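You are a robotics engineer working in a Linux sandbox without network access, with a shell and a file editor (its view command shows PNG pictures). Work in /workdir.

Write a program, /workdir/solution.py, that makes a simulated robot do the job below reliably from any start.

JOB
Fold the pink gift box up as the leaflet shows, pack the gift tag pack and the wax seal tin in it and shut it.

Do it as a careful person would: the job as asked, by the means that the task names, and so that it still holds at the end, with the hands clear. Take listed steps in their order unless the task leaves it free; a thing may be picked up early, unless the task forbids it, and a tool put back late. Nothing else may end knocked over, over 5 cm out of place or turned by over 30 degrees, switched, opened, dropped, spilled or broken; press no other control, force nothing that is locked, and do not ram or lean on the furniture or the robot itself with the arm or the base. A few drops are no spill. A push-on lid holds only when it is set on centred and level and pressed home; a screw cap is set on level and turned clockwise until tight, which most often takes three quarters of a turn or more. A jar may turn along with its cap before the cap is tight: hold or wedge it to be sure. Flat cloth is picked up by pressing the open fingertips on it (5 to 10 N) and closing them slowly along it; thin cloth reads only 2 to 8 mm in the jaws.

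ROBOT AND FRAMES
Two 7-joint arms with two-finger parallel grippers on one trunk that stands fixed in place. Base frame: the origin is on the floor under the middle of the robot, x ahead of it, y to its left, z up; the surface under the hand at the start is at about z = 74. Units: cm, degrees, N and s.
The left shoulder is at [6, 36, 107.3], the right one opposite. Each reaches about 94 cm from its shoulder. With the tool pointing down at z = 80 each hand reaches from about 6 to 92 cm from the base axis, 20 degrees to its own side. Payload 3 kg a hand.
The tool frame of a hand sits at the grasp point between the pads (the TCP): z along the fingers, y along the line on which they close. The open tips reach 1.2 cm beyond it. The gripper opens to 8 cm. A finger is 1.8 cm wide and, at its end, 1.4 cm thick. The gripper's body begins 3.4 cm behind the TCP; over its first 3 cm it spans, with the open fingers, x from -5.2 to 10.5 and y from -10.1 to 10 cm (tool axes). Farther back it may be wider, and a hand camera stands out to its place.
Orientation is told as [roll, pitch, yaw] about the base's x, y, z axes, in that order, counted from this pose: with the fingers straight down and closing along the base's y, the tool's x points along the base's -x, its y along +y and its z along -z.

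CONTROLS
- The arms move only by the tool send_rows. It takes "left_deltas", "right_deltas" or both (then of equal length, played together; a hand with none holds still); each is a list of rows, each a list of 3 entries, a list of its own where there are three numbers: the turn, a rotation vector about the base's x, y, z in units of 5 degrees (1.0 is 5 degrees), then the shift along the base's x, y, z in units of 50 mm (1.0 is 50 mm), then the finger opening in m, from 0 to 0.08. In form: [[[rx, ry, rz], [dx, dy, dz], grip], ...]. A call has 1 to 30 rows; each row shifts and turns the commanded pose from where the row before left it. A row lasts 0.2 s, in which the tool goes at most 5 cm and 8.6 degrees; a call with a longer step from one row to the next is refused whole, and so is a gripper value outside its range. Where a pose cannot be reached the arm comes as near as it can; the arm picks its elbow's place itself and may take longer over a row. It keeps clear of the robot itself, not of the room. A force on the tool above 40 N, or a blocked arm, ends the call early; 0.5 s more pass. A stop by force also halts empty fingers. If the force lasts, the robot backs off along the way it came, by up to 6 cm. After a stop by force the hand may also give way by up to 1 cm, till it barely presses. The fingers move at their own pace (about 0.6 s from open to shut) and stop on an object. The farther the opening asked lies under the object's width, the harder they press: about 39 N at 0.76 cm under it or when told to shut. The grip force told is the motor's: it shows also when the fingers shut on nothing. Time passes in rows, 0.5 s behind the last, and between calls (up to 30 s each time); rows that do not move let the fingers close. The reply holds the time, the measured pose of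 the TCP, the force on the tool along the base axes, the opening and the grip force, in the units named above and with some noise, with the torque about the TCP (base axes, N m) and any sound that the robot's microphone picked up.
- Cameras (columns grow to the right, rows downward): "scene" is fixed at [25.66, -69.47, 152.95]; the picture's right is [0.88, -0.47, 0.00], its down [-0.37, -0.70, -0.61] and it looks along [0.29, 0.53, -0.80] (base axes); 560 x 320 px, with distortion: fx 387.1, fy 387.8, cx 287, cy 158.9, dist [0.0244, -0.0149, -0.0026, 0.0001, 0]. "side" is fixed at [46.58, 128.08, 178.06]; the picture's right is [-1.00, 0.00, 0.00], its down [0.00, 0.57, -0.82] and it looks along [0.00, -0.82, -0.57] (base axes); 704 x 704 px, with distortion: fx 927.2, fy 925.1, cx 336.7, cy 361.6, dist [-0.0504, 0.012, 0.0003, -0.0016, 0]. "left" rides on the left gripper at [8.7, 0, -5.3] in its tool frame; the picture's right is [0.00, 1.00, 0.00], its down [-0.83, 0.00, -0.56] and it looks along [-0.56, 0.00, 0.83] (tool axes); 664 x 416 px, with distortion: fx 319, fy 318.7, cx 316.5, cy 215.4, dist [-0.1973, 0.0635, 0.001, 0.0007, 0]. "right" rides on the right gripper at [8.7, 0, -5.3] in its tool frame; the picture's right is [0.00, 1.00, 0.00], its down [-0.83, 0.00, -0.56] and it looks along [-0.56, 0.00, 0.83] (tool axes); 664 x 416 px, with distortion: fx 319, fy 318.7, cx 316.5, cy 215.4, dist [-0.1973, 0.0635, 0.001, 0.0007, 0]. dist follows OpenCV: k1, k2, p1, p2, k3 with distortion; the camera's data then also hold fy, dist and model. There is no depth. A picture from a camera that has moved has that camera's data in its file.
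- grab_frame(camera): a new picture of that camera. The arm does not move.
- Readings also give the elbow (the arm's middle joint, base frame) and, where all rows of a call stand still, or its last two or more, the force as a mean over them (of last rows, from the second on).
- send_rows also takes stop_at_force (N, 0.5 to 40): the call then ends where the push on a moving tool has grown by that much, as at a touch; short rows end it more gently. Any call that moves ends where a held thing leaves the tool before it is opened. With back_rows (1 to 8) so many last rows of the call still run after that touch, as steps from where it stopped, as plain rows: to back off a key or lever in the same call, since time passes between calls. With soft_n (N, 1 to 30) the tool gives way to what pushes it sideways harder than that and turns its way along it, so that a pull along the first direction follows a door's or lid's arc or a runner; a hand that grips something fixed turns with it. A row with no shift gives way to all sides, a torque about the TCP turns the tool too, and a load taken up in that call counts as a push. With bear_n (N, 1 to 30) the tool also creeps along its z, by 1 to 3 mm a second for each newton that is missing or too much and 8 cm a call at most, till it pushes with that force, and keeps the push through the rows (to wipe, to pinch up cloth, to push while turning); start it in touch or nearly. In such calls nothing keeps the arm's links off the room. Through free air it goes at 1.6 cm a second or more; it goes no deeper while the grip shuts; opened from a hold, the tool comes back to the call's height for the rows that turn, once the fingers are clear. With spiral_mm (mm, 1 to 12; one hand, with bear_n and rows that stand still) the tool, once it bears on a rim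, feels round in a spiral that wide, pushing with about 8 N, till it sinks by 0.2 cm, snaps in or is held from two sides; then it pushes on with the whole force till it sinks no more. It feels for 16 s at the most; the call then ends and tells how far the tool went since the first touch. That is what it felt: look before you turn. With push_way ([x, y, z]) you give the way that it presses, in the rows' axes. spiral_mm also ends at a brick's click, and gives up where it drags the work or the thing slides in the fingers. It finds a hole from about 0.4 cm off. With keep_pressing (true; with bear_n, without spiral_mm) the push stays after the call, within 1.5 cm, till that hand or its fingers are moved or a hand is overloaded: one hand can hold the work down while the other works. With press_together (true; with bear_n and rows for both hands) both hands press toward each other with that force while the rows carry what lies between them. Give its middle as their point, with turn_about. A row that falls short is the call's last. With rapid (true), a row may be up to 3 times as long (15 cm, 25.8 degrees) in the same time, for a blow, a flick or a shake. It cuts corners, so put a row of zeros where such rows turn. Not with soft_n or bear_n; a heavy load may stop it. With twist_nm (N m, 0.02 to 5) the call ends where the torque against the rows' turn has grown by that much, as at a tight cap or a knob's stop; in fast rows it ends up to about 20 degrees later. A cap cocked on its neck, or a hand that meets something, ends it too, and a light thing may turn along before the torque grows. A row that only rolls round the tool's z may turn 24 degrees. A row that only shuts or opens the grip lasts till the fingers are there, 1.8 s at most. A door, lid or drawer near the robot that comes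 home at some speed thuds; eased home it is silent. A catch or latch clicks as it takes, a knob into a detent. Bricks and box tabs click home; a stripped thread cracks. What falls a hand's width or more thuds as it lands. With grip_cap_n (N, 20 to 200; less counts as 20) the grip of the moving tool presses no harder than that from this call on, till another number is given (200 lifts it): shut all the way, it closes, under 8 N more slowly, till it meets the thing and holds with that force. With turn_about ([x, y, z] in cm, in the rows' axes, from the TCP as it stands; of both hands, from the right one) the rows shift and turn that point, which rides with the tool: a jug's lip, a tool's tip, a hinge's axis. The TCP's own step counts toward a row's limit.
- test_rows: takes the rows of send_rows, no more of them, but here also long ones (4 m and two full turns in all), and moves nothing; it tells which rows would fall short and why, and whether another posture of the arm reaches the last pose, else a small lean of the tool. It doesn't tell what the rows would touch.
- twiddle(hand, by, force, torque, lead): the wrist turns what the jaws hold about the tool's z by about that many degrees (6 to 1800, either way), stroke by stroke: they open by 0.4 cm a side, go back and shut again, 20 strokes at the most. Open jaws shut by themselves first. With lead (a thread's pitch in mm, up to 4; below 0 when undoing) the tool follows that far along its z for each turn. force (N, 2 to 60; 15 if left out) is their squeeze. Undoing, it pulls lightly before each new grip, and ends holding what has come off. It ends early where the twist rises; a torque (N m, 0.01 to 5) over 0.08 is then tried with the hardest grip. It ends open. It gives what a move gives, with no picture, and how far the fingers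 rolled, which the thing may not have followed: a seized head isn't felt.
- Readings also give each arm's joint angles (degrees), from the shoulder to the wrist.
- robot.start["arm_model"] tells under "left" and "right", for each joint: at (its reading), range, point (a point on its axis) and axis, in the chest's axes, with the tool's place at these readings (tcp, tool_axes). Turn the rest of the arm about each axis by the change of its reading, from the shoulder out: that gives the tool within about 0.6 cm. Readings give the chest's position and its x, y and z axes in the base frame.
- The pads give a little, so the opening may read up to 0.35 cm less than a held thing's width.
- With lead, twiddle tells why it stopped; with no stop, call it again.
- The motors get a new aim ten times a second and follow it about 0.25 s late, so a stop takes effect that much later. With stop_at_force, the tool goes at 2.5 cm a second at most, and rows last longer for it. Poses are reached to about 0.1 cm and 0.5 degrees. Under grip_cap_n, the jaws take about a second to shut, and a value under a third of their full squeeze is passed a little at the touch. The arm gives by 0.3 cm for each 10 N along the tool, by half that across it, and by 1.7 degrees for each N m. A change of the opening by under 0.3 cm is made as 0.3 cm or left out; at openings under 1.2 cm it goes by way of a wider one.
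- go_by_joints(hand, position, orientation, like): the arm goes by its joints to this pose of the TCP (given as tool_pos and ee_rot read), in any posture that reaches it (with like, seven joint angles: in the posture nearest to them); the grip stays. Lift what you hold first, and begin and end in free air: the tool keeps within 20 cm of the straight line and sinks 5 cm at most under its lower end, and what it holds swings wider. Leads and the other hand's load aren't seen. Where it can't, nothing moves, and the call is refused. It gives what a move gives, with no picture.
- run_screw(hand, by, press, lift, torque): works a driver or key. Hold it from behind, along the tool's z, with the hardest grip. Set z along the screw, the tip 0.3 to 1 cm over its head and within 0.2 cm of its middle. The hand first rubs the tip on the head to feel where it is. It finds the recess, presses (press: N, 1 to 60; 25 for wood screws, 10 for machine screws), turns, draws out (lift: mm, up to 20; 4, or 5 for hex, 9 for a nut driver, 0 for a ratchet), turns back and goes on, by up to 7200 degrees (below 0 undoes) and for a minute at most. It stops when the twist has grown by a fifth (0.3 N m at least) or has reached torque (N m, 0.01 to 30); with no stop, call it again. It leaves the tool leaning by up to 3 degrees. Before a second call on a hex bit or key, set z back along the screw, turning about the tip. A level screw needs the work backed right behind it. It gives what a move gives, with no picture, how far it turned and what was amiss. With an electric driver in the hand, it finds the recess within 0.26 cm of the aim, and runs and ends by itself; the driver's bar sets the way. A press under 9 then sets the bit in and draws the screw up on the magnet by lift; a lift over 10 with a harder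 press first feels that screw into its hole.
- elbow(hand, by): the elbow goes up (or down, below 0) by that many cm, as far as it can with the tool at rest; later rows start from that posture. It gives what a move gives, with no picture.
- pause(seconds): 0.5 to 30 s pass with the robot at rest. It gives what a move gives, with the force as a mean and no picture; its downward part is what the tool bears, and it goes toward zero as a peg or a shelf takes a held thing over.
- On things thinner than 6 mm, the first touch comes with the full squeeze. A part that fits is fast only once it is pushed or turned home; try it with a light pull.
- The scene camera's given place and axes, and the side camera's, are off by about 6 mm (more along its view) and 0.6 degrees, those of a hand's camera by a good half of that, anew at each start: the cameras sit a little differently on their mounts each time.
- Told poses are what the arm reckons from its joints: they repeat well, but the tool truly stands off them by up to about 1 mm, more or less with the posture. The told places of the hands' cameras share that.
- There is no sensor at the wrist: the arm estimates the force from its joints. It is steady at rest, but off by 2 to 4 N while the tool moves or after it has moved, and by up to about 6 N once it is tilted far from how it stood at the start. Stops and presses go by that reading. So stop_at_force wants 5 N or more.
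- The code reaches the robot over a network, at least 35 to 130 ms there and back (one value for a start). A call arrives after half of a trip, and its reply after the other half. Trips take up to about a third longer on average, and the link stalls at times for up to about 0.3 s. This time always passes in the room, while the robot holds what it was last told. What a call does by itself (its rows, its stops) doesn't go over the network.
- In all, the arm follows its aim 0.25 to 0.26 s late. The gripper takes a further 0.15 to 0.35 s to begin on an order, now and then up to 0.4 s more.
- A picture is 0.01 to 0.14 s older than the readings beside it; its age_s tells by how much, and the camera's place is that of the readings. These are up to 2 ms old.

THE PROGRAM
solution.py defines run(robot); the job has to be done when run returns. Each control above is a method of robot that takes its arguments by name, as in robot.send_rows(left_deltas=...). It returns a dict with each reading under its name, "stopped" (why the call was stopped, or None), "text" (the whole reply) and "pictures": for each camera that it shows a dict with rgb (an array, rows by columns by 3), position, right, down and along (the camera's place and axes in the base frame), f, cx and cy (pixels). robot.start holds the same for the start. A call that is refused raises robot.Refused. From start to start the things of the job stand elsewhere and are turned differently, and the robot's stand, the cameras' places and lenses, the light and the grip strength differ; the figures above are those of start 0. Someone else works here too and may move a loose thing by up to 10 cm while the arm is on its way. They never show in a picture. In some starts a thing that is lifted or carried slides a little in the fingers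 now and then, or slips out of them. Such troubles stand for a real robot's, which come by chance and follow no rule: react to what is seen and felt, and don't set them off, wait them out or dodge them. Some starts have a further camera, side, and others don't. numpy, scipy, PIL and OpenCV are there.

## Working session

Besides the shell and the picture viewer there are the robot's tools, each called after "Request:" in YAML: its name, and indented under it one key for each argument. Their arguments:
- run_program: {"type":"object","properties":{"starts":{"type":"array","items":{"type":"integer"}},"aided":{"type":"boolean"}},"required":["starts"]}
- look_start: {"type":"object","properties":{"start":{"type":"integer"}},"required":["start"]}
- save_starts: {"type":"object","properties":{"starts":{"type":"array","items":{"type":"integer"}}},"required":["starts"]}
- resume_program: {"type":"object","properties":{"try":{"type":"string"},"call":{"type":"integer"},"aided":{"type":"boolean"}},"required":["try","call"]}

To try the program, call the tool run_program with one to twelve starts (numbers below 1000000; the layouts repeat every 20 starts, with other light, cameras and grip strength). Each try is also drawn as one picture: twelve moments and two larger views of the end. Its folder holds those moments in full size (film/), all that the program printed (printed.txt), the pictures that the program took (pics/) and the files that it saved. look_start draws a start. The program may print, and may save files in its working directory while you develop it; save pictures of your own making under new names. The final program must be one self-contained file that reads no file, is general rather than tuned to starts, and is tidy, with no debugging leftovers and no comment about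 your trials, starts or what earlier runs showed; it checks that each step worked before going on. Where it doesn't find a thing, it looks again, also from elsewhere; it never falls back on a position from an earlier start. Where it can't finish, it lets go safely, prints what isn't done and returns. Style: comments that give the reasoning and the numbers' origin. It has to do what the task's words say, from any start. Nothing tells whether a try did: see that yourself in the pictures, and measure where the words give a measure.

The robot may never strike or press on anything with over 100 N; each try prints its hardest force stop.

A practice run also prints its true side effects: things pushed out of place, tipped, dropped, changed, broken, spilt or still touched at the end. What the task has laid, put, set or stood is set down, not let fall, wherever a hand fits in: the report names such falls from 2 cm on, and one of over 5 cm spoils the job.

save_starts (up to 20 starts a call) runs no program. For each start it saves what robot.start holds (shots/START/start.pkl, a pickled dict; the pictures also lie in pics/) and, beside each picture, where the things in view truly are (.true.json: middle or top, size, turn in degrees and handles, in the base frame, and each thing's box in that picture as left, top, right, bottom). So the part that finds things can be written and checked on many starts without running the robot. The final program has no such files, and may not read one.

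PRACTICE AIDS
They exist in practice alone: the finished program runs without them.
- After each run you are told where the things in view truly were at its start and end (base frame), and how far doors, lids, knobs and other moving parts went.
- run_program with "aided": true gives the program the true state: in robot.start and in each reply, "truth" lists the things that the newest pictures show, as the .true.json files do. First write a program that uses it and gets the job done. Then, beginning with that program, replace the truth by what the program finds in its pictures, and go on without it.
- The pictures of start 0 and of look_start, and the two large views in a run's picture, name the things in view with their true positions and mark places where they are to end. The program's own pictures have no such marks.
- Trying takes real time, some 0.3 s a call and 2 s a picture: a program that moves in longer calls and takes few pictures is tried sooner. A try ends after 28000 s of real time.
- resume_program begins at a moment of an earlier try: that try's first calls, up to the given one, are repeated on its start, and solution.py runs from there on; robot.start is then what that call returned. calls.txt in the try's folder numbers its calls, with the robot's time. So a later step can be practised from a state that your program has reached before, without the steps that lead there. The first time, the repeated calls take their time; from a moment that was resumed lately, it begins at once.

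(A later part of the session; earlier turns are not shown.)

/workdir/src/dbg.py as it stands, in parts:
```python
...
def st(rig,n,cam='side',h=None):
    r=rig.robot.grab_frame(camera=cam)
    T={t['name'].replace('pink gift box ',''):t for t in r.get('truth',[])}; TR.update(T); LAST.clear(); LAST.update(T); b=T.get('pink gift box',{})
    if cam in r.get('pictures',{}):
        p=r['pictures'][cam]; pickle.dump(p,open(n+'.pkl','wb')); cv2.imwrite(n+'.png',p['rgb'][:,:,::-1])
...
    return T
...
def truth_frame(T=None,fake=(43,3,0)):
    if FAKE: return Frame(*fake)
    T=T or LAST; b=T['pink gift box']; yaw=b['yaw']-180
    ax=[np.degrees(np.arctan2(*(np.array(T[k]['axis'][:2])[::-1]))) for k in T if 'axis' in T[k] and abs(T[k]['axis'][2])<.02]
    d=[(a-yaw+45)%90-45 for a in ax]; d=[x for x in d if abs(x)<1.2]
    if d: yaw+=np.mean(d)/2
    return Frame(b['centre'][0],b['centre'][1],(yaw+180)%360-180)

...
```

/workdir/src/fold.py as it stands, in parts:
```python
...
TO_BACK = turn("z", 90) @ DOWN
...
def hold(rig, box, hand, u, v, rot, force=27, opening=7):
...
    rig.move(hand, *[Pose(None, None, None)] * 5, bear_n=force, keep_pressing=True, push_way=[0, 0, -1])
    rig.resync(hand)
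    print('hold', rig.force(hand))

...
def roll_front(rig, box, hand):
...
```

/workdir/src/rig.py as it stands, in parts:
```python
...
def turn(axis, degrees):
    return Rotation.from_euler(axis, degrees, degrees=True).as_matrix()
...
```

Request:
resume_program:
  try: "033_start4"
  call: 73
  aided: true

```text
start 4: the program ran to its end; ended at 168 s after 35 calls; force stops 0; side effects: none; picture: runs/036_start4/film.png
truly, at the start (base frame, cm): pink gift box middle [47.8, -7.8, 74.1], turned -180.0 degrees; gift tag pack middle [37.2, 15.1, 74.8], turned -24.0 degrees; pink gift box inside top [47.8, -8.0, 74.3], turned -180.0 degrees; wax seal tin middle [51.5, 15.2, 74.8], turned -75.0 degrees; pink gift box back wall middle [47.8, -17.6, 74.1], turned to -0.0 degrees (shut 90.0, open 0.0); pink gift box lid middle [47.9, -26.9, 74.1], turned to 0.0 degrees (shut 90.0, open 0.0); pink gift box left back ear middle [58.1, -17.5, 74.1], turned to 0.0 degrees (shut 90.0, open 0.0); pink gift box left lid wing middle [57.2, -27.1, 74.1], turned to 0.0 degrees (shut 90.0, open 0.0); pink gift box right back ear middle [37.5, -17.6, 74.1], turned to 0.0 degrees (shut 90.0, open 0.0); pink gift box right lid wing middle [38.6, -27.3, 74.1], turned to 0.0 degrees (shut 90.0, open 0.0); pink gift box lid flap middle [48.0, -35.8, 74.1], turned to 0.0 degrees (shut 90.0, open 0.0); pink gift box left side middle [58.1, -7.7, 74.1], turned to 0.0 degrees (shut 90.0, open 0.0); pink gift box right side middle [37.4, -7.9, 74.1], turned to 0.0 degrees (shut 90.0, open 0.0); pink gift box front wall middle [47.7, 2.0, 74.1], turned to -0.0 degrees (shut 90.0, open 0.0); pink gift box left front ear middle [58.0, 2.3, 74.1], turned to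 -0.0 degrees (shut 90.0, open 0.0); pink gift box wall top middle [47.7, 4.5, 74.1], turned to -0.0 degrees (shut 90.0, open 0.0)
truly, at the end (base frame, cm): pink gift box middle [43.1, 2.8, 74.2], turned 179.0 degrees; gift tag pack middle [44.0, 40.0, 74.8], turned 90.0 degrees; pink gift box inside top [43.1, 2.7, 74.3], turned 179.0 degrees; wax seal tin middle [55.0, 38.0, 74.8], turned -75.0 degrees; pink gift box inner wall middle [43.3, 15.6, 77.8], turned to 55.1 degrees (shut 90.0, open 0.0); pink gift box wall top middle [43.3, 14.9, 75.6], turned to 7.0 degrees (shut 90.0, open 0.0); pink gift box lid middle [42.9, -16.3, 74.1], turned to 0.1 degrees (shut 90.0, open 0.0); pink gift box front wall middle [43.3, 12.6, 74.8], turned to 17.8 degrees (shut 90.0, open 0.0); pink gift box lid flap middle [42.8, -25.1, 74.2], turned to 0.0 degrees (shut 90.0, open 0.0); pink gift box right front ear middle [37.6, 10.3, 76.5], turned to 88.1 degrees (shut 90.0, open 0.0); pink gift box left front ear middle [48.9, 10.1, 76.5], turned to 89.1 degrees (shut 90.0, open 0.0); pink gift box right lid wing middle [33.5, -16.4, 74.2], turned to 0.0 degrees (shut 90.0, open 0.0); pink gift box left lid wing middle [52.2, -16.7, 74.2], turned to 0.0 degrees (shut 90.0, open 0.0); pink gift box back wall middle [43.0, -7.0, 74.2], turned to -0.1 degrees (shut 90.0, open 0.0); pink gift box right side middle [34.8, 2.9, 76.3], turned to 85.9 degrees (shut 90.0, open 0.0); pink gift box left side middle [51.5, 2.7, 76.3], turned to 85.2 degrees (shut 90.0, open 0.0)
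truly, parts that move: pink gift box back wall turns from 90 (shut) to 0 (open) degrees: -0 at the start, -0.7 to 0.4 on the way, -0.1 at the end; pink gift box lid turns from 90 (shut) to 0 (open) degrees: 0 at the start, -0.2 to 0.1 on the way, 0.1 at the end; pink gift box left back ear turns from 90 (shut) to 0 (open) degrees: 0 at the start, -18.5 to 0 on the way, -18.4 at the end; pink gift box left lid wing turns from 90 (shut) to 0 (open) degrees: 0 at the start, 0 to 0 on the way, 0 at the end; pink gift box right back ear turns from 90 (shut) to 0 (open) degrees: 0 at the start, -26.3 to 0 on the way, -26.2 at the end; pink gift box right lid wing turns from 90 (shut) to 0 (open) degrees: 0 at the start, 0 to 0 on the way, 0 at the end; pink gift box lid flap turns from 90 (shut) to 0 (open) degrees: 0 at the start, 0 to 0 on the way, 0 at the end; pink gift box left side turns from 90 (shut) to 0 (open) degrees: 0 at the start, 0 to 85.6 on the way, 85.2 at the end
[1|126.2] s4  Ls=86 Rs=86 Lfe=89 Rfe=88 Lbe=-18 Rbe=-26 [43.0, 3.0, 74.2] 179.0 
hold [-2.  -5.9 26.3]
  touch 0.56 [ 0.2  0.3 -0.9]
  touch 0.01 [ 0.1  1.  -1.2]
edge off 0.14 low -0.02 h 0.02
[13|147.0] l1 [1.7 6.7 1.9] Ls=86 Rs=86 Lfe=89 Rfe=88 FW=24 WT=16 IW=13 Lbe=-18 Rbe=-26 [43.1, 3.0, 74.1] 179.0 
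[16|150.5] l2 [ 0.4  6.2 -2.2] Ls=85 Rs=86 Lfe=97 Rfe=96 FW=91 WT=18 IW=12 Lbe=-18 Rbe=-26 [43.1, 3.0, 74.1] 179.0 
[18|151.9] l3 [ 0.4  0.2 -0.9] Ls=85 Rs=86 Lfe=89 Rfe=88 FW=47 WT=6 Lbe=-18 Rbe=-26 [43.1, 3.0, 74.1] 179.0 
[22|156.4] c0 [-0.2 -0.2  0.3] Ls=85 Rs=86 Lfe=89 Rfe=88 FW=49 WT=8 IW=4 [43.1, 2.8, 74.2] 179.0 
[24|157.7] c0.25 [-1.4  0.2  6.1] Ls=85 Rs=86 Lfe=89 Rfe=88 FW=38 WT=18 IW=20 [43.1, 2.8, 74.2] 179.0 
[26|158.8] c0.5 [ 0.9 -0.8  3.2] Ls=85 Rs=86 Lfe=89 Rfe=88 FW=25 WT=19 IW=46 [43.2, 2.8, 74.2] 179.0 
[28|160.0] c0.75 [ 0.8 -0.1  2.5] Ls=85 Rs=86 Lfe=89 Rfe=88 FW=14 WT=18 IW=73 [43.3, 2.9, 74.2] 179.0 
[30|161.2] c1 [ 0.5 -1.2  0.5] Ls=85 Rs=86 Lfe=89 Rfe=88 FW=3 WT=16 IW=100 [43.3, 2.9, 74.2] 180.0 
[35|167.8] c2 [ 0.9 -0.7 -2.3] Ls=85 Rs=86 Lfe=89 Rfe=88 FW=18 WT=7 IW=55 [43.1, 2.8, 74.2] 179.0
```

```bash
cd /workdir; ls; ls src runs | head -80; cat mk.sh; cat src/rig.py
```

```text
e.py
fake.py
fk.sh
jl.py
kin.py
lib0.py
lib1.py
lib2.py
mk.sh
mont.py
pics
runs
shots
solution.py
src
start0
tmp
vis.py
runs:
002_start4
003_start4
004_start4
005_start4
006_start4
007_start4
008_start4
009_start4
010_start4
011_start4
012_start4
013_start4
014_start4
015_start4
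016_start4
017_start4
018_start4
019_start4
020_start4
021_start4
022_start4
023_start4
024_start4
025_start4
026_start4
027_start4
028_start4
029_start4
030_start4
031_start4
032_start4
033_start4
034_start4
035_start4
036_start4

src:
dbg.py
e1.py
e_full.py
fold.py
rig.py
cat src/rig.py kin.py src/dbg.py src/fold.py "$@" > solution.py
import numpy as np, cv2, pickle
from collections import namedtuple
from scipy.spatial.transform import Rotation

HANDS = ("left", "right")
TABLE = 74.0
DOWN = np.diag([-1.0, 1.0, -1.0])
TIP = 1.25
FINGER = 1.35
Pose = namedtuple("Pose", "pos rot grip")
np.set_printoptions(precision=2, suppress=True)

def turn(axis, degrees):
    return Rotation.from_euler(axis, degrees, degrees=True).as_matrix()
def sin(a): return np.sin(np.radians(a))
def cos(a): return np.cos(np.radians(a))
def vec(*a): return np.array(a, float)

class Rig:
    def __init__(self, robot):
        self.robot, self.reply = robot, robot.start
        self.told = {h: self.measured(h)._replace(grip=min(8.0, self.reply[h + "_opening"])) for h in HANDS}

    def measured(self, hand):
        rot = Rotation.from_euler("xyz", self.reply[hand + "_ee_rot"], degrees=True).as_matrix() @ DOWN
        return Pose(np.array(self.reply[hand + "_tool_pos"]), rot, self.reply[hand + "_opening"])

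    def force(self, hand):
        return np.array(self.reply[hand + "_contact_force"])

    def resync(self, hand):
        self.told[hand] = self.measured(hand)._replace(grip=self.told[hand].grip)

    def play(self, paths, step=4.8, **options):
        rows = {h: [] for h in paths}
        for k in range(max(map(len, paths.values()))):
            legs = {}
            for h, path in paths.items():
                old, new = self.told[h], path[min(k, len(path) - 1)]
                new = Pose(*(o if n is None else n for o, n in zip(old, new)))
                legs[h] = (Rotation.from_matrix(new.rot @ old.rot.T).as_rotvec(degrees=True), new.pos - old.pos)
                self.told[h] = new
            n = int(np.ceil(max(max(np.linalg.norm(r) / 8.4, np.linalg.norm(d) / step, 1) for r, d in legs.values())))
            for h, (r, d) in legs.items():
                rows[h] += [[(r / n / 5).tolist(), (d / n / 5).tolist(), float(self.told[h].grip) / 100]] * n
        for i in range(0, max(map(len, rows.values())), 30):
            self.reply = self.robot.send_rows(**{h + "_deltas": r[i:i + 30] for h, r in rows.items()}, **options)
            if self.reply["stopped"]:
                if "as was asked" not in self.reply["stopped"]: raise RuntimeError("STOP " + self.reply["stopped"][:110])
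                for h in paths:
                    self.resync(h)
                return False
        for h in paths:
            e = np.linalg.norm(self.measured(h).pos - self.told[h].pos)
            if e > 1 and "bear_n" not in options: print("  SHORT", self.robot.n, h, round(e, 1), [l[:130] for l in self.reply["text"].split("\n") if "reach" in l])
        return True

    def move(self, hand, *path, **options):
        return self.play({hand: path}, **options)

    def shift(self, hand, by, **options):
        return self.move(hand, Pose(self.told[hand].pos + by, None, None), **options)

    def grip(self, hand, opening, **options):
        return self.move(hand, Pose(None, None, opening), **options)

    def wait(self, seconds):
        self.reply = self.robot.pause(seconds=seconds)

    def by_joints(self, hand, pose, like):
        rpy = Rotation.from_matrix(pose.rot @ DOWN).as_euler("xyz", degrees=True)
        self.reply = self.robot.go_by_joints(hand=hand, position=pose.pos.tolist(), orientation=rpy.tolist(), like=list(map(float, like)))
        self.resync(hand)

class Frame:
    def __init__(self, x, y, yaw, mirrored=False):
        self.origin, self.yaw = vec(x, y, TABLE), yaw
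        self.flip = np.diag([1.0, -1.0 if mirrored else 1.0, 1.0])
        self.axes = turn("z", yaw) @ self.flip
        self.front, self.back = HANDS[::-1] if mirrored else HANDS

    def world(self, point):
        return self.origin + np.asarray(point, float) @ self.axes.T

    def local(self, point):
        return (point - self.origin) @ self.axes

    def pose(self, point, rot, grip=None, at=(0, 0, TIP)):
        return Pose(self.world(np.asarray(point, float) - rot @ at), self.axes @ rot @ self.flip, grip)
```

```bash
cd /workdir; cat src/fold.py; cat src/dbg.py; cat src/e1.py
```

```text
TO_FRONT = turn("z", -90) @ DOWN
TO_BACK = turn("z", 90) @ DOWN
UP = vec(0, 0, 1)

def hold(rig, box, hand, u, v, rot, force=27, opening=7):
    rig.move(hand, box.pose((u, v, 6), rot, opening), box.pose((u, v, 2.2), rot), box.pose((u, v, 1.2), rot), box.pose((u, v, 0.8), rot))
    rig.move(hand, *[Pose(None, None, None)] * 5, bear_n=force, keep_pressing=True, push_way=[0, 0, -1])
    rig.resync(hand)
    print('hold', rig.force(hand))

class Flap:
    def __init__(self, box, hinge, out, length, rot, grip=0.0):
        self.grip = grip
        self.box, self.hinge, self.out, self.length, self.rot = box, vec(*hinge, 0), vec(*out, 0), length, rot
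        self.side = -np.sign(rot[:, 1] @ self.out)
    def at(self, d, h, rot=None):
        grip = self.grip
        return self.box.pose(self.hinge + d * self.out + h * UP, self.rot if rot is None else rot, grip, (0, self.side * (FINGER + grip / 2), TIP))
    def edge(self, a, push, below=0.0, **kw):
        return self.at(self.length * cos(a) + 0.15 * sin(a) - push, max(0, self.length * sin(a) - below), **kw)
    def face(self, a, r, **kw):
        return self.at(r * cos(a) + 0.15 * sin(a), 0.15 + r * sin(a) - 0.15 * cos(a), **kw)

def settle(rig, hand, pose, **options):
    rig.move(hand, pose, **options)
    miss = pose.pos - rig.measured(hand).pos
    if abs(miss[2]) > 0.04:
        rig.shift(hand, miss[2] * UP)

def raise_edge(rig, hand, flap, angles, push=0.65):
    on, d = flap.length - 1.8, flap.length + 0.7
    rig.move(hand, flap.at(on, 6), flap.at(on, 2), flap.at(on, 1), flap.at(on, 0.6), flap.at(on, 0.4), flap.at(on, 0.25), flap.at(on, 0.1), flap.at(on, -0.05))
    low = rig.measured(hand).pos[2] - TABLE - TIP - 0.27
    rig.move(hand, flap.at(on, 0.8), flap.at(d, 0.8), flap.at(d, low + .3), flap.at(d, low + .15))
    settle(rig, hand, flap.at(d, low))
    out = flap.box.axes @ flap.out
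    for _ in range(4):
        before = rig.measured(hand).pos
        rig.shift(hand, -1.5 * out, stop_at_force=7, step=0.1)
        print('  touch', round((before - rig.measured(hand).pos) @ out, 2), rig.force(hand))
        if (before - rig.measured(hand).pos) @ out < 0.15: break
    off = (rig.told[hand].pos - flap.edge(0, 0).pos) @ out + 0.08
    print('edge off', round(off, 2), 'low', round(low, 2), 'h', round(rig.told[hand].pos[2] - 75.25, 2))
    flap.hinge = flap.hinge + off * flap.out + low * UP
    rig.move(hand, *[flap.edge(a, k * push) for a, k in zip(angles, [.45, .7, .85] + [1] * 20)])

def fold_side(rig, box, s):
    hand = box.back
    hold(rig, box, box.front, -2.2 * s, 4.0, turn("x", -7) @ TO_FRONT)
    flap = Flap(box, (8.15 * s, -6.2), (s, 0), 4.35, TO_BACK)
    raise_edge(rig, hand, flap, (0, 2, 5, 10, 15, 20, 25, 30, 35))
    arc = [flap.edge(a, .15, .8) for a in range(13, 91, 11)] + [flap.face(a, 3.2) for a in (100, 112, 124, 136, 146, 156, 164)]
    rig.move(hand, flap.at(5.2, 2.5), flap.at(5.2, 1), flap.at(5.2, .4), *arc)
    rig.wait(4)
    st(rig, f'side{s}', hand, hand)
    rig.move(hand, flap.face(120, 3.4), flap.face(90, 3.4), flap.at(2.0, 3.3), flap.at(2.0, 6))

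def pinch_side(rig, box, hand, s, v, rot, lean=4):
    rot = turn("y", s * lean) @ rot
    at = lambda h, g=None: box.pose((s * (8.15 + h * sin(lean)), v, h), rot, g)
    rig.move(hand, at(6.5, 3.5), at(2.2))
    rig.grip(hand, 0, grip_cap_n=60)

def release(rig, hand, opening=3.5, up=4.3):
    rig.grip(hand, opening)
    rig.shift(hand, up * UP)

def fold_ear(rig, box, hand, s, e, side_u):
    rot = TO_FRONT if e > 0 else TO_BACK
    def at(a, h=2.3, gap=0.0, r=3.6):
        stand = 0.15 + gap + 0.675 * abs(cos(a)) + 0.9 * abs(sin(a))
        u = side_u - r * sin(a) + stand * cos(a) + 0.675 + 2.25
        v = 7.33 + r * cos(a) + stand * sin(a)
        return box.pose((s * u, e * v, h), rot, 4.5)
    rig.move(hand, at(-35, 6.5, 1.0), at(-35, 2.3, 1.0))
    pinch = box.pose((s * (side_u - .65), e * 5.0, 2.3), rot, 1.8)
    rig.move(hand, *[at(a) for a in range(-30, 151, 15)], pinch._replace(grip=None))
    rig.grip(hand, 1.8)
    rig.wait(2)
    st(rig, f'ear{s}{e}', hand, hand)
    rig.grip(hand, 4.5)
    rig.move(hand, at(150), at(120), at(90), at(75), at(75, 6.5))

def lead(box, v, h, g, tilt, u=1.2):
    return box.pose((u, v, h), turn("x", -tilt) @ DOWN, g, (0, -g / 2 - FINGER, TIP))
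def trail(box, v, h, g, tilt, u=1.2):
    return box.pose((u, v, h), turn("x", -tilt) @ DOWN, g, (0, g / 2, TIP))

def lift_front(rig, box, hand):
    flap = Flap(box, (1.2, 7.65), (0, 1), 9.05, DOWN)
    raise_edge(rig, hand, flap, (0, 1, 3, 6, 10, 15, 20, 25, 30, 35, 40), push=.6)
    off = flap.hinge[1] - 7.65
    def polar(a, r, tilt, below=1.0):
        return lead(box, 7.65 + off + r * cos(a) - below * sin(tilt), r * sin(a) - below * cos(tilt), 0, tilt)
    rig.move(hand, lead(box, 17.5, 4, 0, 0), lead(box, 17.5, 1, 0, 0), lead(box, 17.3, .25, 0, 0))
    path = [polar(8, 8.85, 0), polar(13, 8.75, 3), polar(20, 8.7, 8)] + [polar(a, 8.75, min(22, a / 2.5)) for a in range(30, 101, 10)]
    rig.move(hand, *path[:5]); st(rig, 'l1', hand, hand)
    rig.move(hand, *path[5:]); rig.wait(1); st(rig, 'l2', hand, hand)
    rig.move(hand, polar(75, 9.5, 12), polar(55, 11, 20))
    st(rig, 'l3', hand, hand)

def crease_inner(rig, box, hand):
    def held(fw, wt, iw, g=None, rho=2.1):
        e = lambda a: vec(0, cos(a), sin(a))
        d = fw + wt + iw
        tip = vec(0, 7.65, 0.15) + 4.35 * e(fw) + 0.6 * e(fw + wt) + rho * e(d)
        return box.pose(tip, turn("x", d - 90) @ DOWN, g)
    start, end = vec(50, 8, 4), vec(3, 14, 103)
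    rig.move(hand, held(*start, 4, 6.5), held(*start, 4, 4.5), held(*start))
    rig.grip(hand, 0, grip_cap_n=200)
    st(rig, 'c0', hand, hand)
    for k in (.25, .5, .75, 1):
        rig.move(hand, held(*(start + (k - .125) * (end - start))), held(*(start + k * (end - start))))
        st(rig, f'c{k}', 'side', hand)
    rig.wait(2)
    rig.move(hand, held(20, 8, 65))
    rig.grip(hand, 4.2)
    rig.move(hand, held(20, 8, 65, rho=7))
    st(rig, 'c2', 'side', hand)

def roll_front(rig, box, hand):
    g = 4.2
    rig.move(hand, lead(box, 16, 8, g, 0), lead(box, 16, 4, g, 0))
    path = [lead(box, *p, g, 12) for p in [(13, 4), (11.5, 4.7), (10, 5.5), (8.2, 6.1), (6.4, 6.2), (4.8, 5.8), (3.7, 5.1)]]
    for i in range(0, len(path)):
        if not rig.move(hand, *path[i:i + 1]): return
        st(rig, f'f2{i}', hand, hand)
    for i, p in enumerate([(8.6, 3.4, 3.9, 12), (8.4, 2.7, 3.7, 12), (8.1, 2.0, 3.1, 10), (7.9, 1.7, 2.1, 8), (7.8, 1.8, 1.3, 8), (7.8, 1.8, 0.5, 4), (7.8, 1.3, 0.5, 2)]):
        if not rig.move(hand, trail(box, *p), trail(box, *p)): return
        st(rig, f'f3{i}', hand, hand)
    print(rig.reply['left_opening'])
    rig.grip(hand, 3)
    st(rig, 'f4', hand, hand)
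    rig.shift(hand, 6 * UP)
class Log:
    def __init__(s,robot): s._r=robot; s.start=robot.start; s.Refused=robot.Refused; s.n=0; s.f=open('joints.txt','w')
    def __getattr__(s,k):
        f=getattr(s._r,k)
        def g(**kw):
            r=f(**kw); s.n+=1
            if 'left_joint angles' in r and 'right_joint angles' in r:
                jl,jr=r['left_joint angles'],r['right_joint angles']
                s.f.write(f"{s.n} {k} {r['time_s']} {jl} {jr} {gap(jl,jr,r['left_opening'],r['right_opening'])} F {r['left_contact_force']} {r['right_contact_force']} op {r['left_opening']} {r['right_opening']}\n"); s.f.flush()
                snd=[l for l in r.get('text','').split('\n') if 'sound' in l.lower() or 'click' in l.lower() or 'heard' in l.lower()]
                if snd: print('   SOUND',s.n,snd)
            return r
        return g
AB={'left side':'Ls','right side':'Rs','left front ear':'Lfe','right front ear':'Rfe','front wall':'FW','wall top':'WT','inner wall':'IW','left back ear':'Lbe','right back ear':'Rbe','back wall':'BW','lid':'LID','left lid wing':'Lw','right lid wing':'Rw','lid flap':'FL'}
TR={}; LAST={}; FAKE=False
def st(rig,n,cam='side',h=None):
    r=rig.robot.grab_frame(camera=cam)
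    T={t['name'].replace('pink gift box ',''):t for t in r.get('truth',[])}; TR.update(T); LAST.clear(); LAST.update(T); b=T.get('pink gift box',{})
    if cam in r.get('pictures',{}):
        p=r['pictures'][cam]; pickle.dump(p,open(n+'.pkl','wb')); cv2.imwrite(n+'.png',p['rgb'][:,:,::-1])
    print(f'[{rig.robot.n}|{rig.reply["time_s"]}]',n,(rig.force(h) if h else ''),' '.join(f"{AB[k]}={T[k]['now']:.0f}" for k in AB if k in T and abs(T[k]['now'])>1.5),b.get('centre'),b.get('yaw'),b.get('tilt') or '')
    return T
PIV={'back wall':(0,-7.65),'front wall':(0,7.65),'left side':(8.15,0),'right side':(-8.15,0)}
def truth_frame(T=None,fake=(43,3,0)):
    if FAKE: return Frame(*fake)
    T=T or LAST; b=T['pink gift box']; yaw=b['yaw']-180
    ax=[np.degrees(np.arctan2(*(np.array(T[k]['axis'][:2])[::-1]))) for k in T if 'axis' in T[k] and abs(T[k]['axis'][2])<.02]
    d=[(a-yaw+45)%90-45 for a in ax]; d=[x for x in d if abs(x)<1.2]
    if d: yaw+=np.mean(d)/2
    return Frame(b['centre'][0],b['centre'][1],(yaw+180)%360-180)

def run(robot):
    rig=Rig(Log(robot))
    try: go(rig)
    except RuntimeError as e: print(e); st(rig,'end')
def go(rig):
    st(rig,'s4'); box=truth_frame()
    rig.move('left',box.pose((1,20,8),DOWN,0))
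    hold(rig,box,'right',0,-4.7,turn('x',7)@TO_BACK)
    lift_front(rig,box,'left')
    rig.move('right',box.pose((0,-4.5,6),None or turn('x',7)@TO_BACK),box.pose((0,-22,8),turn('x',15)@TO_BACK,3.6))
    crease_inner(rig,box,'left')
```

```bash
cd /workdir; cat src/e_full.py; cat kin.py; cat vis.py; cat mont.py; cat jl.py; tail -45 runs/036_start4/calls.txt
```

```text
def go(rig):
    st(rig,'s0')
    b=truth_frame(fake=(47.8,-7.8,0)); box=Frame(43,3,0)
    rig.play({'left':[b.pose((2,10,10),TO_FRONT,7)],'right':[b.pose((-14,-8,8),TO_BACK,0)]})
    fold_side(rig,b,-1)
    if LAST.get('right side',{'now':99})['now']<60: return
    rig.play({'left':[b.pose((2,5,6),TO_FRONT),b.pose((2,25,10),TO_FRONT)],'right':[b.pose((-8.3,-5,6),TO_BACK,3.5)]})
    st(rig,'s1')
    rig.move('right',b.pose((-8.3,-5,2.2),TO_BACK)); rig.grip('right',0,grip_cap_n=40)
    rig.move('right',box.pose((-8.15,-5,2.2),TO_BACK),step=2); rig.grip('right',3.5)
    rig.move('right',box.pose((-8.15,-5,6.5),TO_BACK),box.pose((14,-8,6.5),TO_BACK,0))
    st(rig,'s2'); box=truth_frame()
    fold_side(rig,box,1)
    rig.play({'left':[box.pose((0,4,6.5),TO_FRONT),box.pose((12,11,6.5),TO_FRONT,4.5)],'right':[box.pose((8,-7,6.5),TO_BACK,3.5)]})
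    st(rig,'s3'); box=truth_frame()
    for s in (1,-1):
        pinch_side(rig,box,'right',s,-6.3,TO_BACK)
        fold_ear(rig,box,'left',s,1,8.3)
        release(rig,'right')
    st(rig,'s4'); box=truth_frame()
    rig.move('left',box.pose((1,20,8),DOWN,4.2))
    hold(rig,box,'right',-3.6,-4.7,turn('x',7)@TO_BACK,opening=3.6)
    roll_front(rig,box,'left')
    st(rig,'f5')
import numpy as np
from scipy.spatial.transform import Rotation as Rot
DH=[(0,33.3,0),(0,0,-90),(0,31.6,90),(8.25,0,90),(-8.25,38.4,-90),(0,0,90),(8.8,0,90)]
MIR=np.diag([1.,-1,1])
QLO=np.array([-164,-99,-164,6,-164,-33,-209.]); QHI=np.array([164,99,164,174,164,179,119.])
def frames(r):
    q=np.radians([r[0],r[1],r[2],-r[3],r[4],180-r[5],r[6]+45])
    T=np.eye(4); T[:3,3]=[6,-36,74]; out=[]
    for (a,d,al),t in zip(DH,q):
        ca,sa,c,s=np.cos(np.radians(al)),np.sin(np.radians(al)),np.cos(t),np.sin(t)
        T=T@np.array([[c,-s,0,a],[s*ca,c*ca,-sa,-d*sa],[s*sa,c*sa,ca,d*ca],[0,0,0,1]]); out.append(T)
    c,s=np.cos(np.radians(135)),np.sin(np.radians(135))
    out.append(T@np.array([[c,-s,0,0],[s,c,0,0],[0,0,1,20.7],[0,0,0,1]]))
    return out
SG=np.array([1,1,1,-1,1,-1,1.])
def ik(h,p,R,r,it=40):
    p=np.array(p,float)
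    if h=='left': p=MIR@p; R=MIR@R@MIR
    r=np.array(r,float)
    for _ in range(it):
        F=frames(r); T=F[-1]
        e=np.r_[p-T[:3,3],20*Rot.from_matrix(R@T[:3,:3].T).as_rotvec()]
        if np.linalg.norm(e)<.02: break
        J=np.array([np.r_[np.cross(f[:3,2],T[:3,3]-f[:3,3]),20*f[:3,2]]*s for f,s in zip(F,SG)]).T
        e*=min(1,6/np.linalg.norm(e))
        W=np.array([1,1,.1,1,1,1,1]); r=np.clip(r+np.degrees(W*(J.T@np.linalg.solve((J*W)@J.T+.5*np.eye(6),e))),QLO,QHI)
    return r,np.linalg.norm(e)
def line(a,b,r,n): return [(*p,r) for p in np.linspace(a,b,n)]
SPH={2:line((0,0,-10),(0,0,-6),6,2)+line((8.25,2,0),(8.25,6,0),5.6,2)+[(4,3,-3,6)],
   3:line((0,0,2),(0,0,6),5.6,2)+line((-8.25,6,0),(-8.25,9.5,0),6,2)+[(-4,3,3,6)],
   4:line((0,0,-23),(0,3,-18),5.5,2)+line((0,7,-14),(0,9.5,-5),3.6,4)+[(0,4,0,5.4),(0,8,0,5)],
   5:[(0,0,0,5.2),(4.4,0,0.5,5)]+line((8.8,-1,0),(8.8,4,0),4.6,3),
   6:[(0,0,6.5,4.6),(3.5,3.5,8,2.5),(5.5,5.5,8.5,2.2)],
   7:line((0,-8,-5.7),(0,8,-5.7),2.5,7)+line((0,-8,-8),(0,8,-8),2.5,7)+[(-3.7,0,-5.5,2.3),(-3.7,0,-7.3,2.3),(8.9,0,-6.2,2.5),(4,0,-8.3,1),(6,0,-7.5,1)]}
def spheres(h,r,g=0):
    F=frames(r); out=[]; names=[]
    for k,L in SPH.items():
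        if k==7: L=L+[(0,s*(g/2+.7),.4,1.2) for s in(-1,1)]+[(0,s*(g/2+1.6),-1.8,1.5) for s in(-1,1)]
        L=np.array(L); out.append(np.c_[L[:,:3]@F[k][:3,:3].T+F[k][:3,3],L[:,3]]); names+=[(k+1,i) for i in range(len(L))]
    S=np.vstack(out)
    if h=='left': S[:,1]*=-1
    return S,names
def gap(rl,rr,gl=0,gr=0):
    A,na=spheres('left',rl,gl); Bs,nb=spheres('right',rr,gr)
    D=np.linalg.norm(A[:,None,:3]-Bs[None,:,:3],axis=2)-A[:,None,3]-Bs[None,:,3]
    i,j=np.unravel_index(D.argmin(),D.shape); return round(float(D[i,j]),1),na[i],nb[j]
HOME=[10,0,5,130,0,48,12]
def check(pl,Rl,pr,Rr,gl=0,gr=0):
    rl,el=ik('left',pl,Rl,HOME,200); rr,er=ik('right',pr,Rr,HOME,200)
    return gap(rl,rr,gl,gr),rl.round(),rr.round(),round(el,2),round(er,2)
def swivel(q,F=None):
    F=F or frames(q); S=F[1][:3,3]; E=F[3][:3,3]; W=F[4][:3,3]; a=(W-S)/np.linalg.norm(W-S); up=np.array([0,0,1.])-a*a[2]; up/=np.linalg.norm(up)
    e=E-S; return np.degrees(np.arctan2(e@np.cross(a,up),e@up))
def iks(h,p,R,r,sw,it=40):
    p=np.array(p,float)
    if h=='left': p=MIR@p; R=MIR@R@MIR
    r=np.array(r,float)
    for _ in range(it):
        F=frames(r); T=F[-1]; s0=swivel(r,F)
        e=np.r_[p-T[:3,3],20*Rot.from_matrix(R@T[:3,:3].T).as_rotvec(),.02*(sw-s0)]
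        if np.linalg.norm(e)<.02: break
        J=np.array([np.r_[np.cross(f[:3,2],T[:3,3]-f[:3,3]),20*f[:3,2]]*s for f,s in zip(F,SG)]).T
        J=np.vstack([J,[.02*(swivel(r+.1*np.eye(7)[i])-s0)/np.radians(.1) if i<4 else 0 for i in range(7)]])
        e*=min(1,6/np.linalg.norm(e))
        r=np.clip(r+np.degrees(J.T@np.linalg.solve(J@J.T+.05*np.eye(7),e)),QLO,QHI)
    return r,np.linalg.norm(e[:6])
import numpy as np, cv2, pickle, json
def project(pic,P):
    P=np.asarray(P,float); d=P-np.asarray(pic['position'])
    z=d@np.asarray(pic['along']); x=d@np.asarray(pic['right'])/z; y=d@np.asarray(pic['down'])/z
    k1,k2,p1,p2,k3=pic.get('dist',[0]*5); r2=x*x+y*y; f=1+k1*r2+k2*r2*r2+k3*r2**3
    xd=x*f+2*p1*x*y+p2*(r2+2*x*x); yd=y*f+p1*(r2+2*y*y)+2*p2*x*y
    return np.stack([pic['f']*xd+pic['cx'],pic.get('fy',pic['f'])*yd+pic['cy']],-1)
def ortho(pic,c,yaw,xr,yr,z,res):
    # image columns along local y, rows along local x
    xs=np.arange(xr[0],xr[1],res); ys=np.arange(yr[0],yr[1],res)
    Y,X=np.meshgrid(ys,xs); a=np.radians(yaw)
    P=np.stack([c[0]+X*np.cos(a)-Y*np.sin(a),c[1]+X*np.sin(a)+Y*np.cos(a),np.full_like(X,z)],-1)
    uv=project(pic,P).astype(np.float32)
    return cv2.remap(np.ascontiguousarray(pic['rgb'][:,:,::-1]),uv[...,0],uv[...,1],cv2.INTER_CUBIC)
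def grid(im,xr,yr,res):
    im=im.copy()
    for x in range(int(np.ceil(xr[0])),int(xr[1])+1):
        r=int(round((x-xr[0])/res)); cv2.line(im,(0,r),(12,r),(0,0,0),1); cv2.putText(im,str(x),(14,r+4),0,.4,(0,0,0))
        for y in range(int(np.ceil(yr[0])),int(yr[1])+1): cv2.circle(im,(int(round((y-yr[0])/res)),r),1,(255,0,0),-1)
    for y in range(int(np.ceil(yr[0])),int(yr[1])+1):
        c=int(round((y-yr[0])/res)); cv2.line(im,(c,0),(c,12),(0,0,0),1); cv2.putText(im,str(y),(c-6,24),0,.4,(0,0,0))
    return im
import sys,cv2,numpy as np,glob
run=glob.glob(f'/workdir/runs/{sys.argv[1]}*')[0]; names=sys.argv[2].split(','); 
crop=list(map(int,sys.argv[3].split(','))) if len(sys.argv)>3 and sys.argv[3]!='-' else None; sc=float(sys.argv[4]) if len(sys.argv)>4 else 1; cols=int(sys.argv[5]) if len(sys.argv)>5 else 2
ims=[]
for n in names:
    i=cv2.imread(f'{run}/{n}.png')
    if crop: i=i[crop[1]:crop[3],crop[0]:crop[2]]
    i=cv2.resize(i,None,fx=sc,fy=sc,interpolation=cv2.INTER_CUBIC); cv2.putText(i,n,(4,14),0,.5,(255,255,255),2); cv2.putText(i,n,(4,14),0,.5,(0,0,0),1); ims.append(i)
H=max(i.shape[0] for i in ims); W=max(i.shape[1] for i in ims)
ims=[cv2.copyMakeBorder(i,0,H-i.shape[0],0,W-i.shape[1],0) for i in ims]
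while len(ims)%cols: ims.append(np.zeros_like(ims[0]))
cv2.imwrite('/workdir/tmp/o.png',np.vstack([np.hstack(ims[k:k+cols]) for k in range(0,len(ims),cols)]))
import sys,re,json; sys.path.insert(0,'/workdir')
from kin import *
import glob
np.set_printoptions(precision=1,suppress=True)
f=glob.glob(f'/workdir/runs/{sys.argv[1]}*/joints.txt')[0]; a,b=int(sys.argv[2]),int(sys.argv[3])
for l in open(f):
    n=int(l.split()[0])
    if not a<=n<=b: continue
    m=re.findall(r'\[[^\]]*\]',l); ql,qr=json.loads(m[0]),json.loads(m[1])
    print(n,l.split()[2],'L',MIR@frames(ql)[-1][:3,3],round(swivel(ql)),m[2],'R',frames(qr)[-1][:3,3],round(swivel(qr)),m[3],re.findall(r'\] \((.*)\) F',l)[0],l.split('op')[-1].strip())
64 111.4 s grab_frame
65 113.7 s send_rows
66 117.1 s send_rows
67 118.7 s send_rows
68 121.3 s pause
69 121.4 s grab_frame
70 122.7 s send_rows
71 124.2 s send_rows
72 125.5 s send_rows
73 126.2 s send_rows
74 126.3 s grab_frame
75 129.2 s send_rows
76 130.8 s send_rows
77 132.4 s send_rows
78 134.6 s send_rows
79 136.0 s send_rows
80 136.8 s send_rows
81 139.8 s send_rows
82 141.4 s send_rows
83 144.2 s send_rows
84 145.3 s send_rows
85 147.0 s send_rows
86 147.1 s grab_frame
87 148.9 s send_rows
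88 150.5 s pause
89 150.6 s grab_frame
90 151.9 s send_rows
91 152.0 s grab_frame
92 153.9 s send_rows
93 155.2 s send_rows
94 156.4 s send_rows
95 156.5 s grab_frame
96 157.7 s send_rows
97 157.8 s grab_frame
98 158.8 s send_rows
99 158.9 s grab_frame
100 160.0 s send_rows
101 160.1 s grab_frame
102 161.2 s send_rows
103 161.3 s grab_frame
104 163.9 s pause
105 165.5 s send_rows
106 166.7 s send_rows
107 167.8 s send_rows
108 167.8 s grab_frame
```

```bash
cd /workdir; cat > src/e2.py <<'EOF'
def go(rig):
    st(rig,'s4'); box=truth_frame()
    hold(rig,box,'right',-3.6,-4.7,turn('x',7)@TO_BACK,opening=3.6)
    roll_front(rig,box,'left')
    st(rig,'f5')
EOF
sh mk.sh src/e2.py
```

```text
(no output)
```

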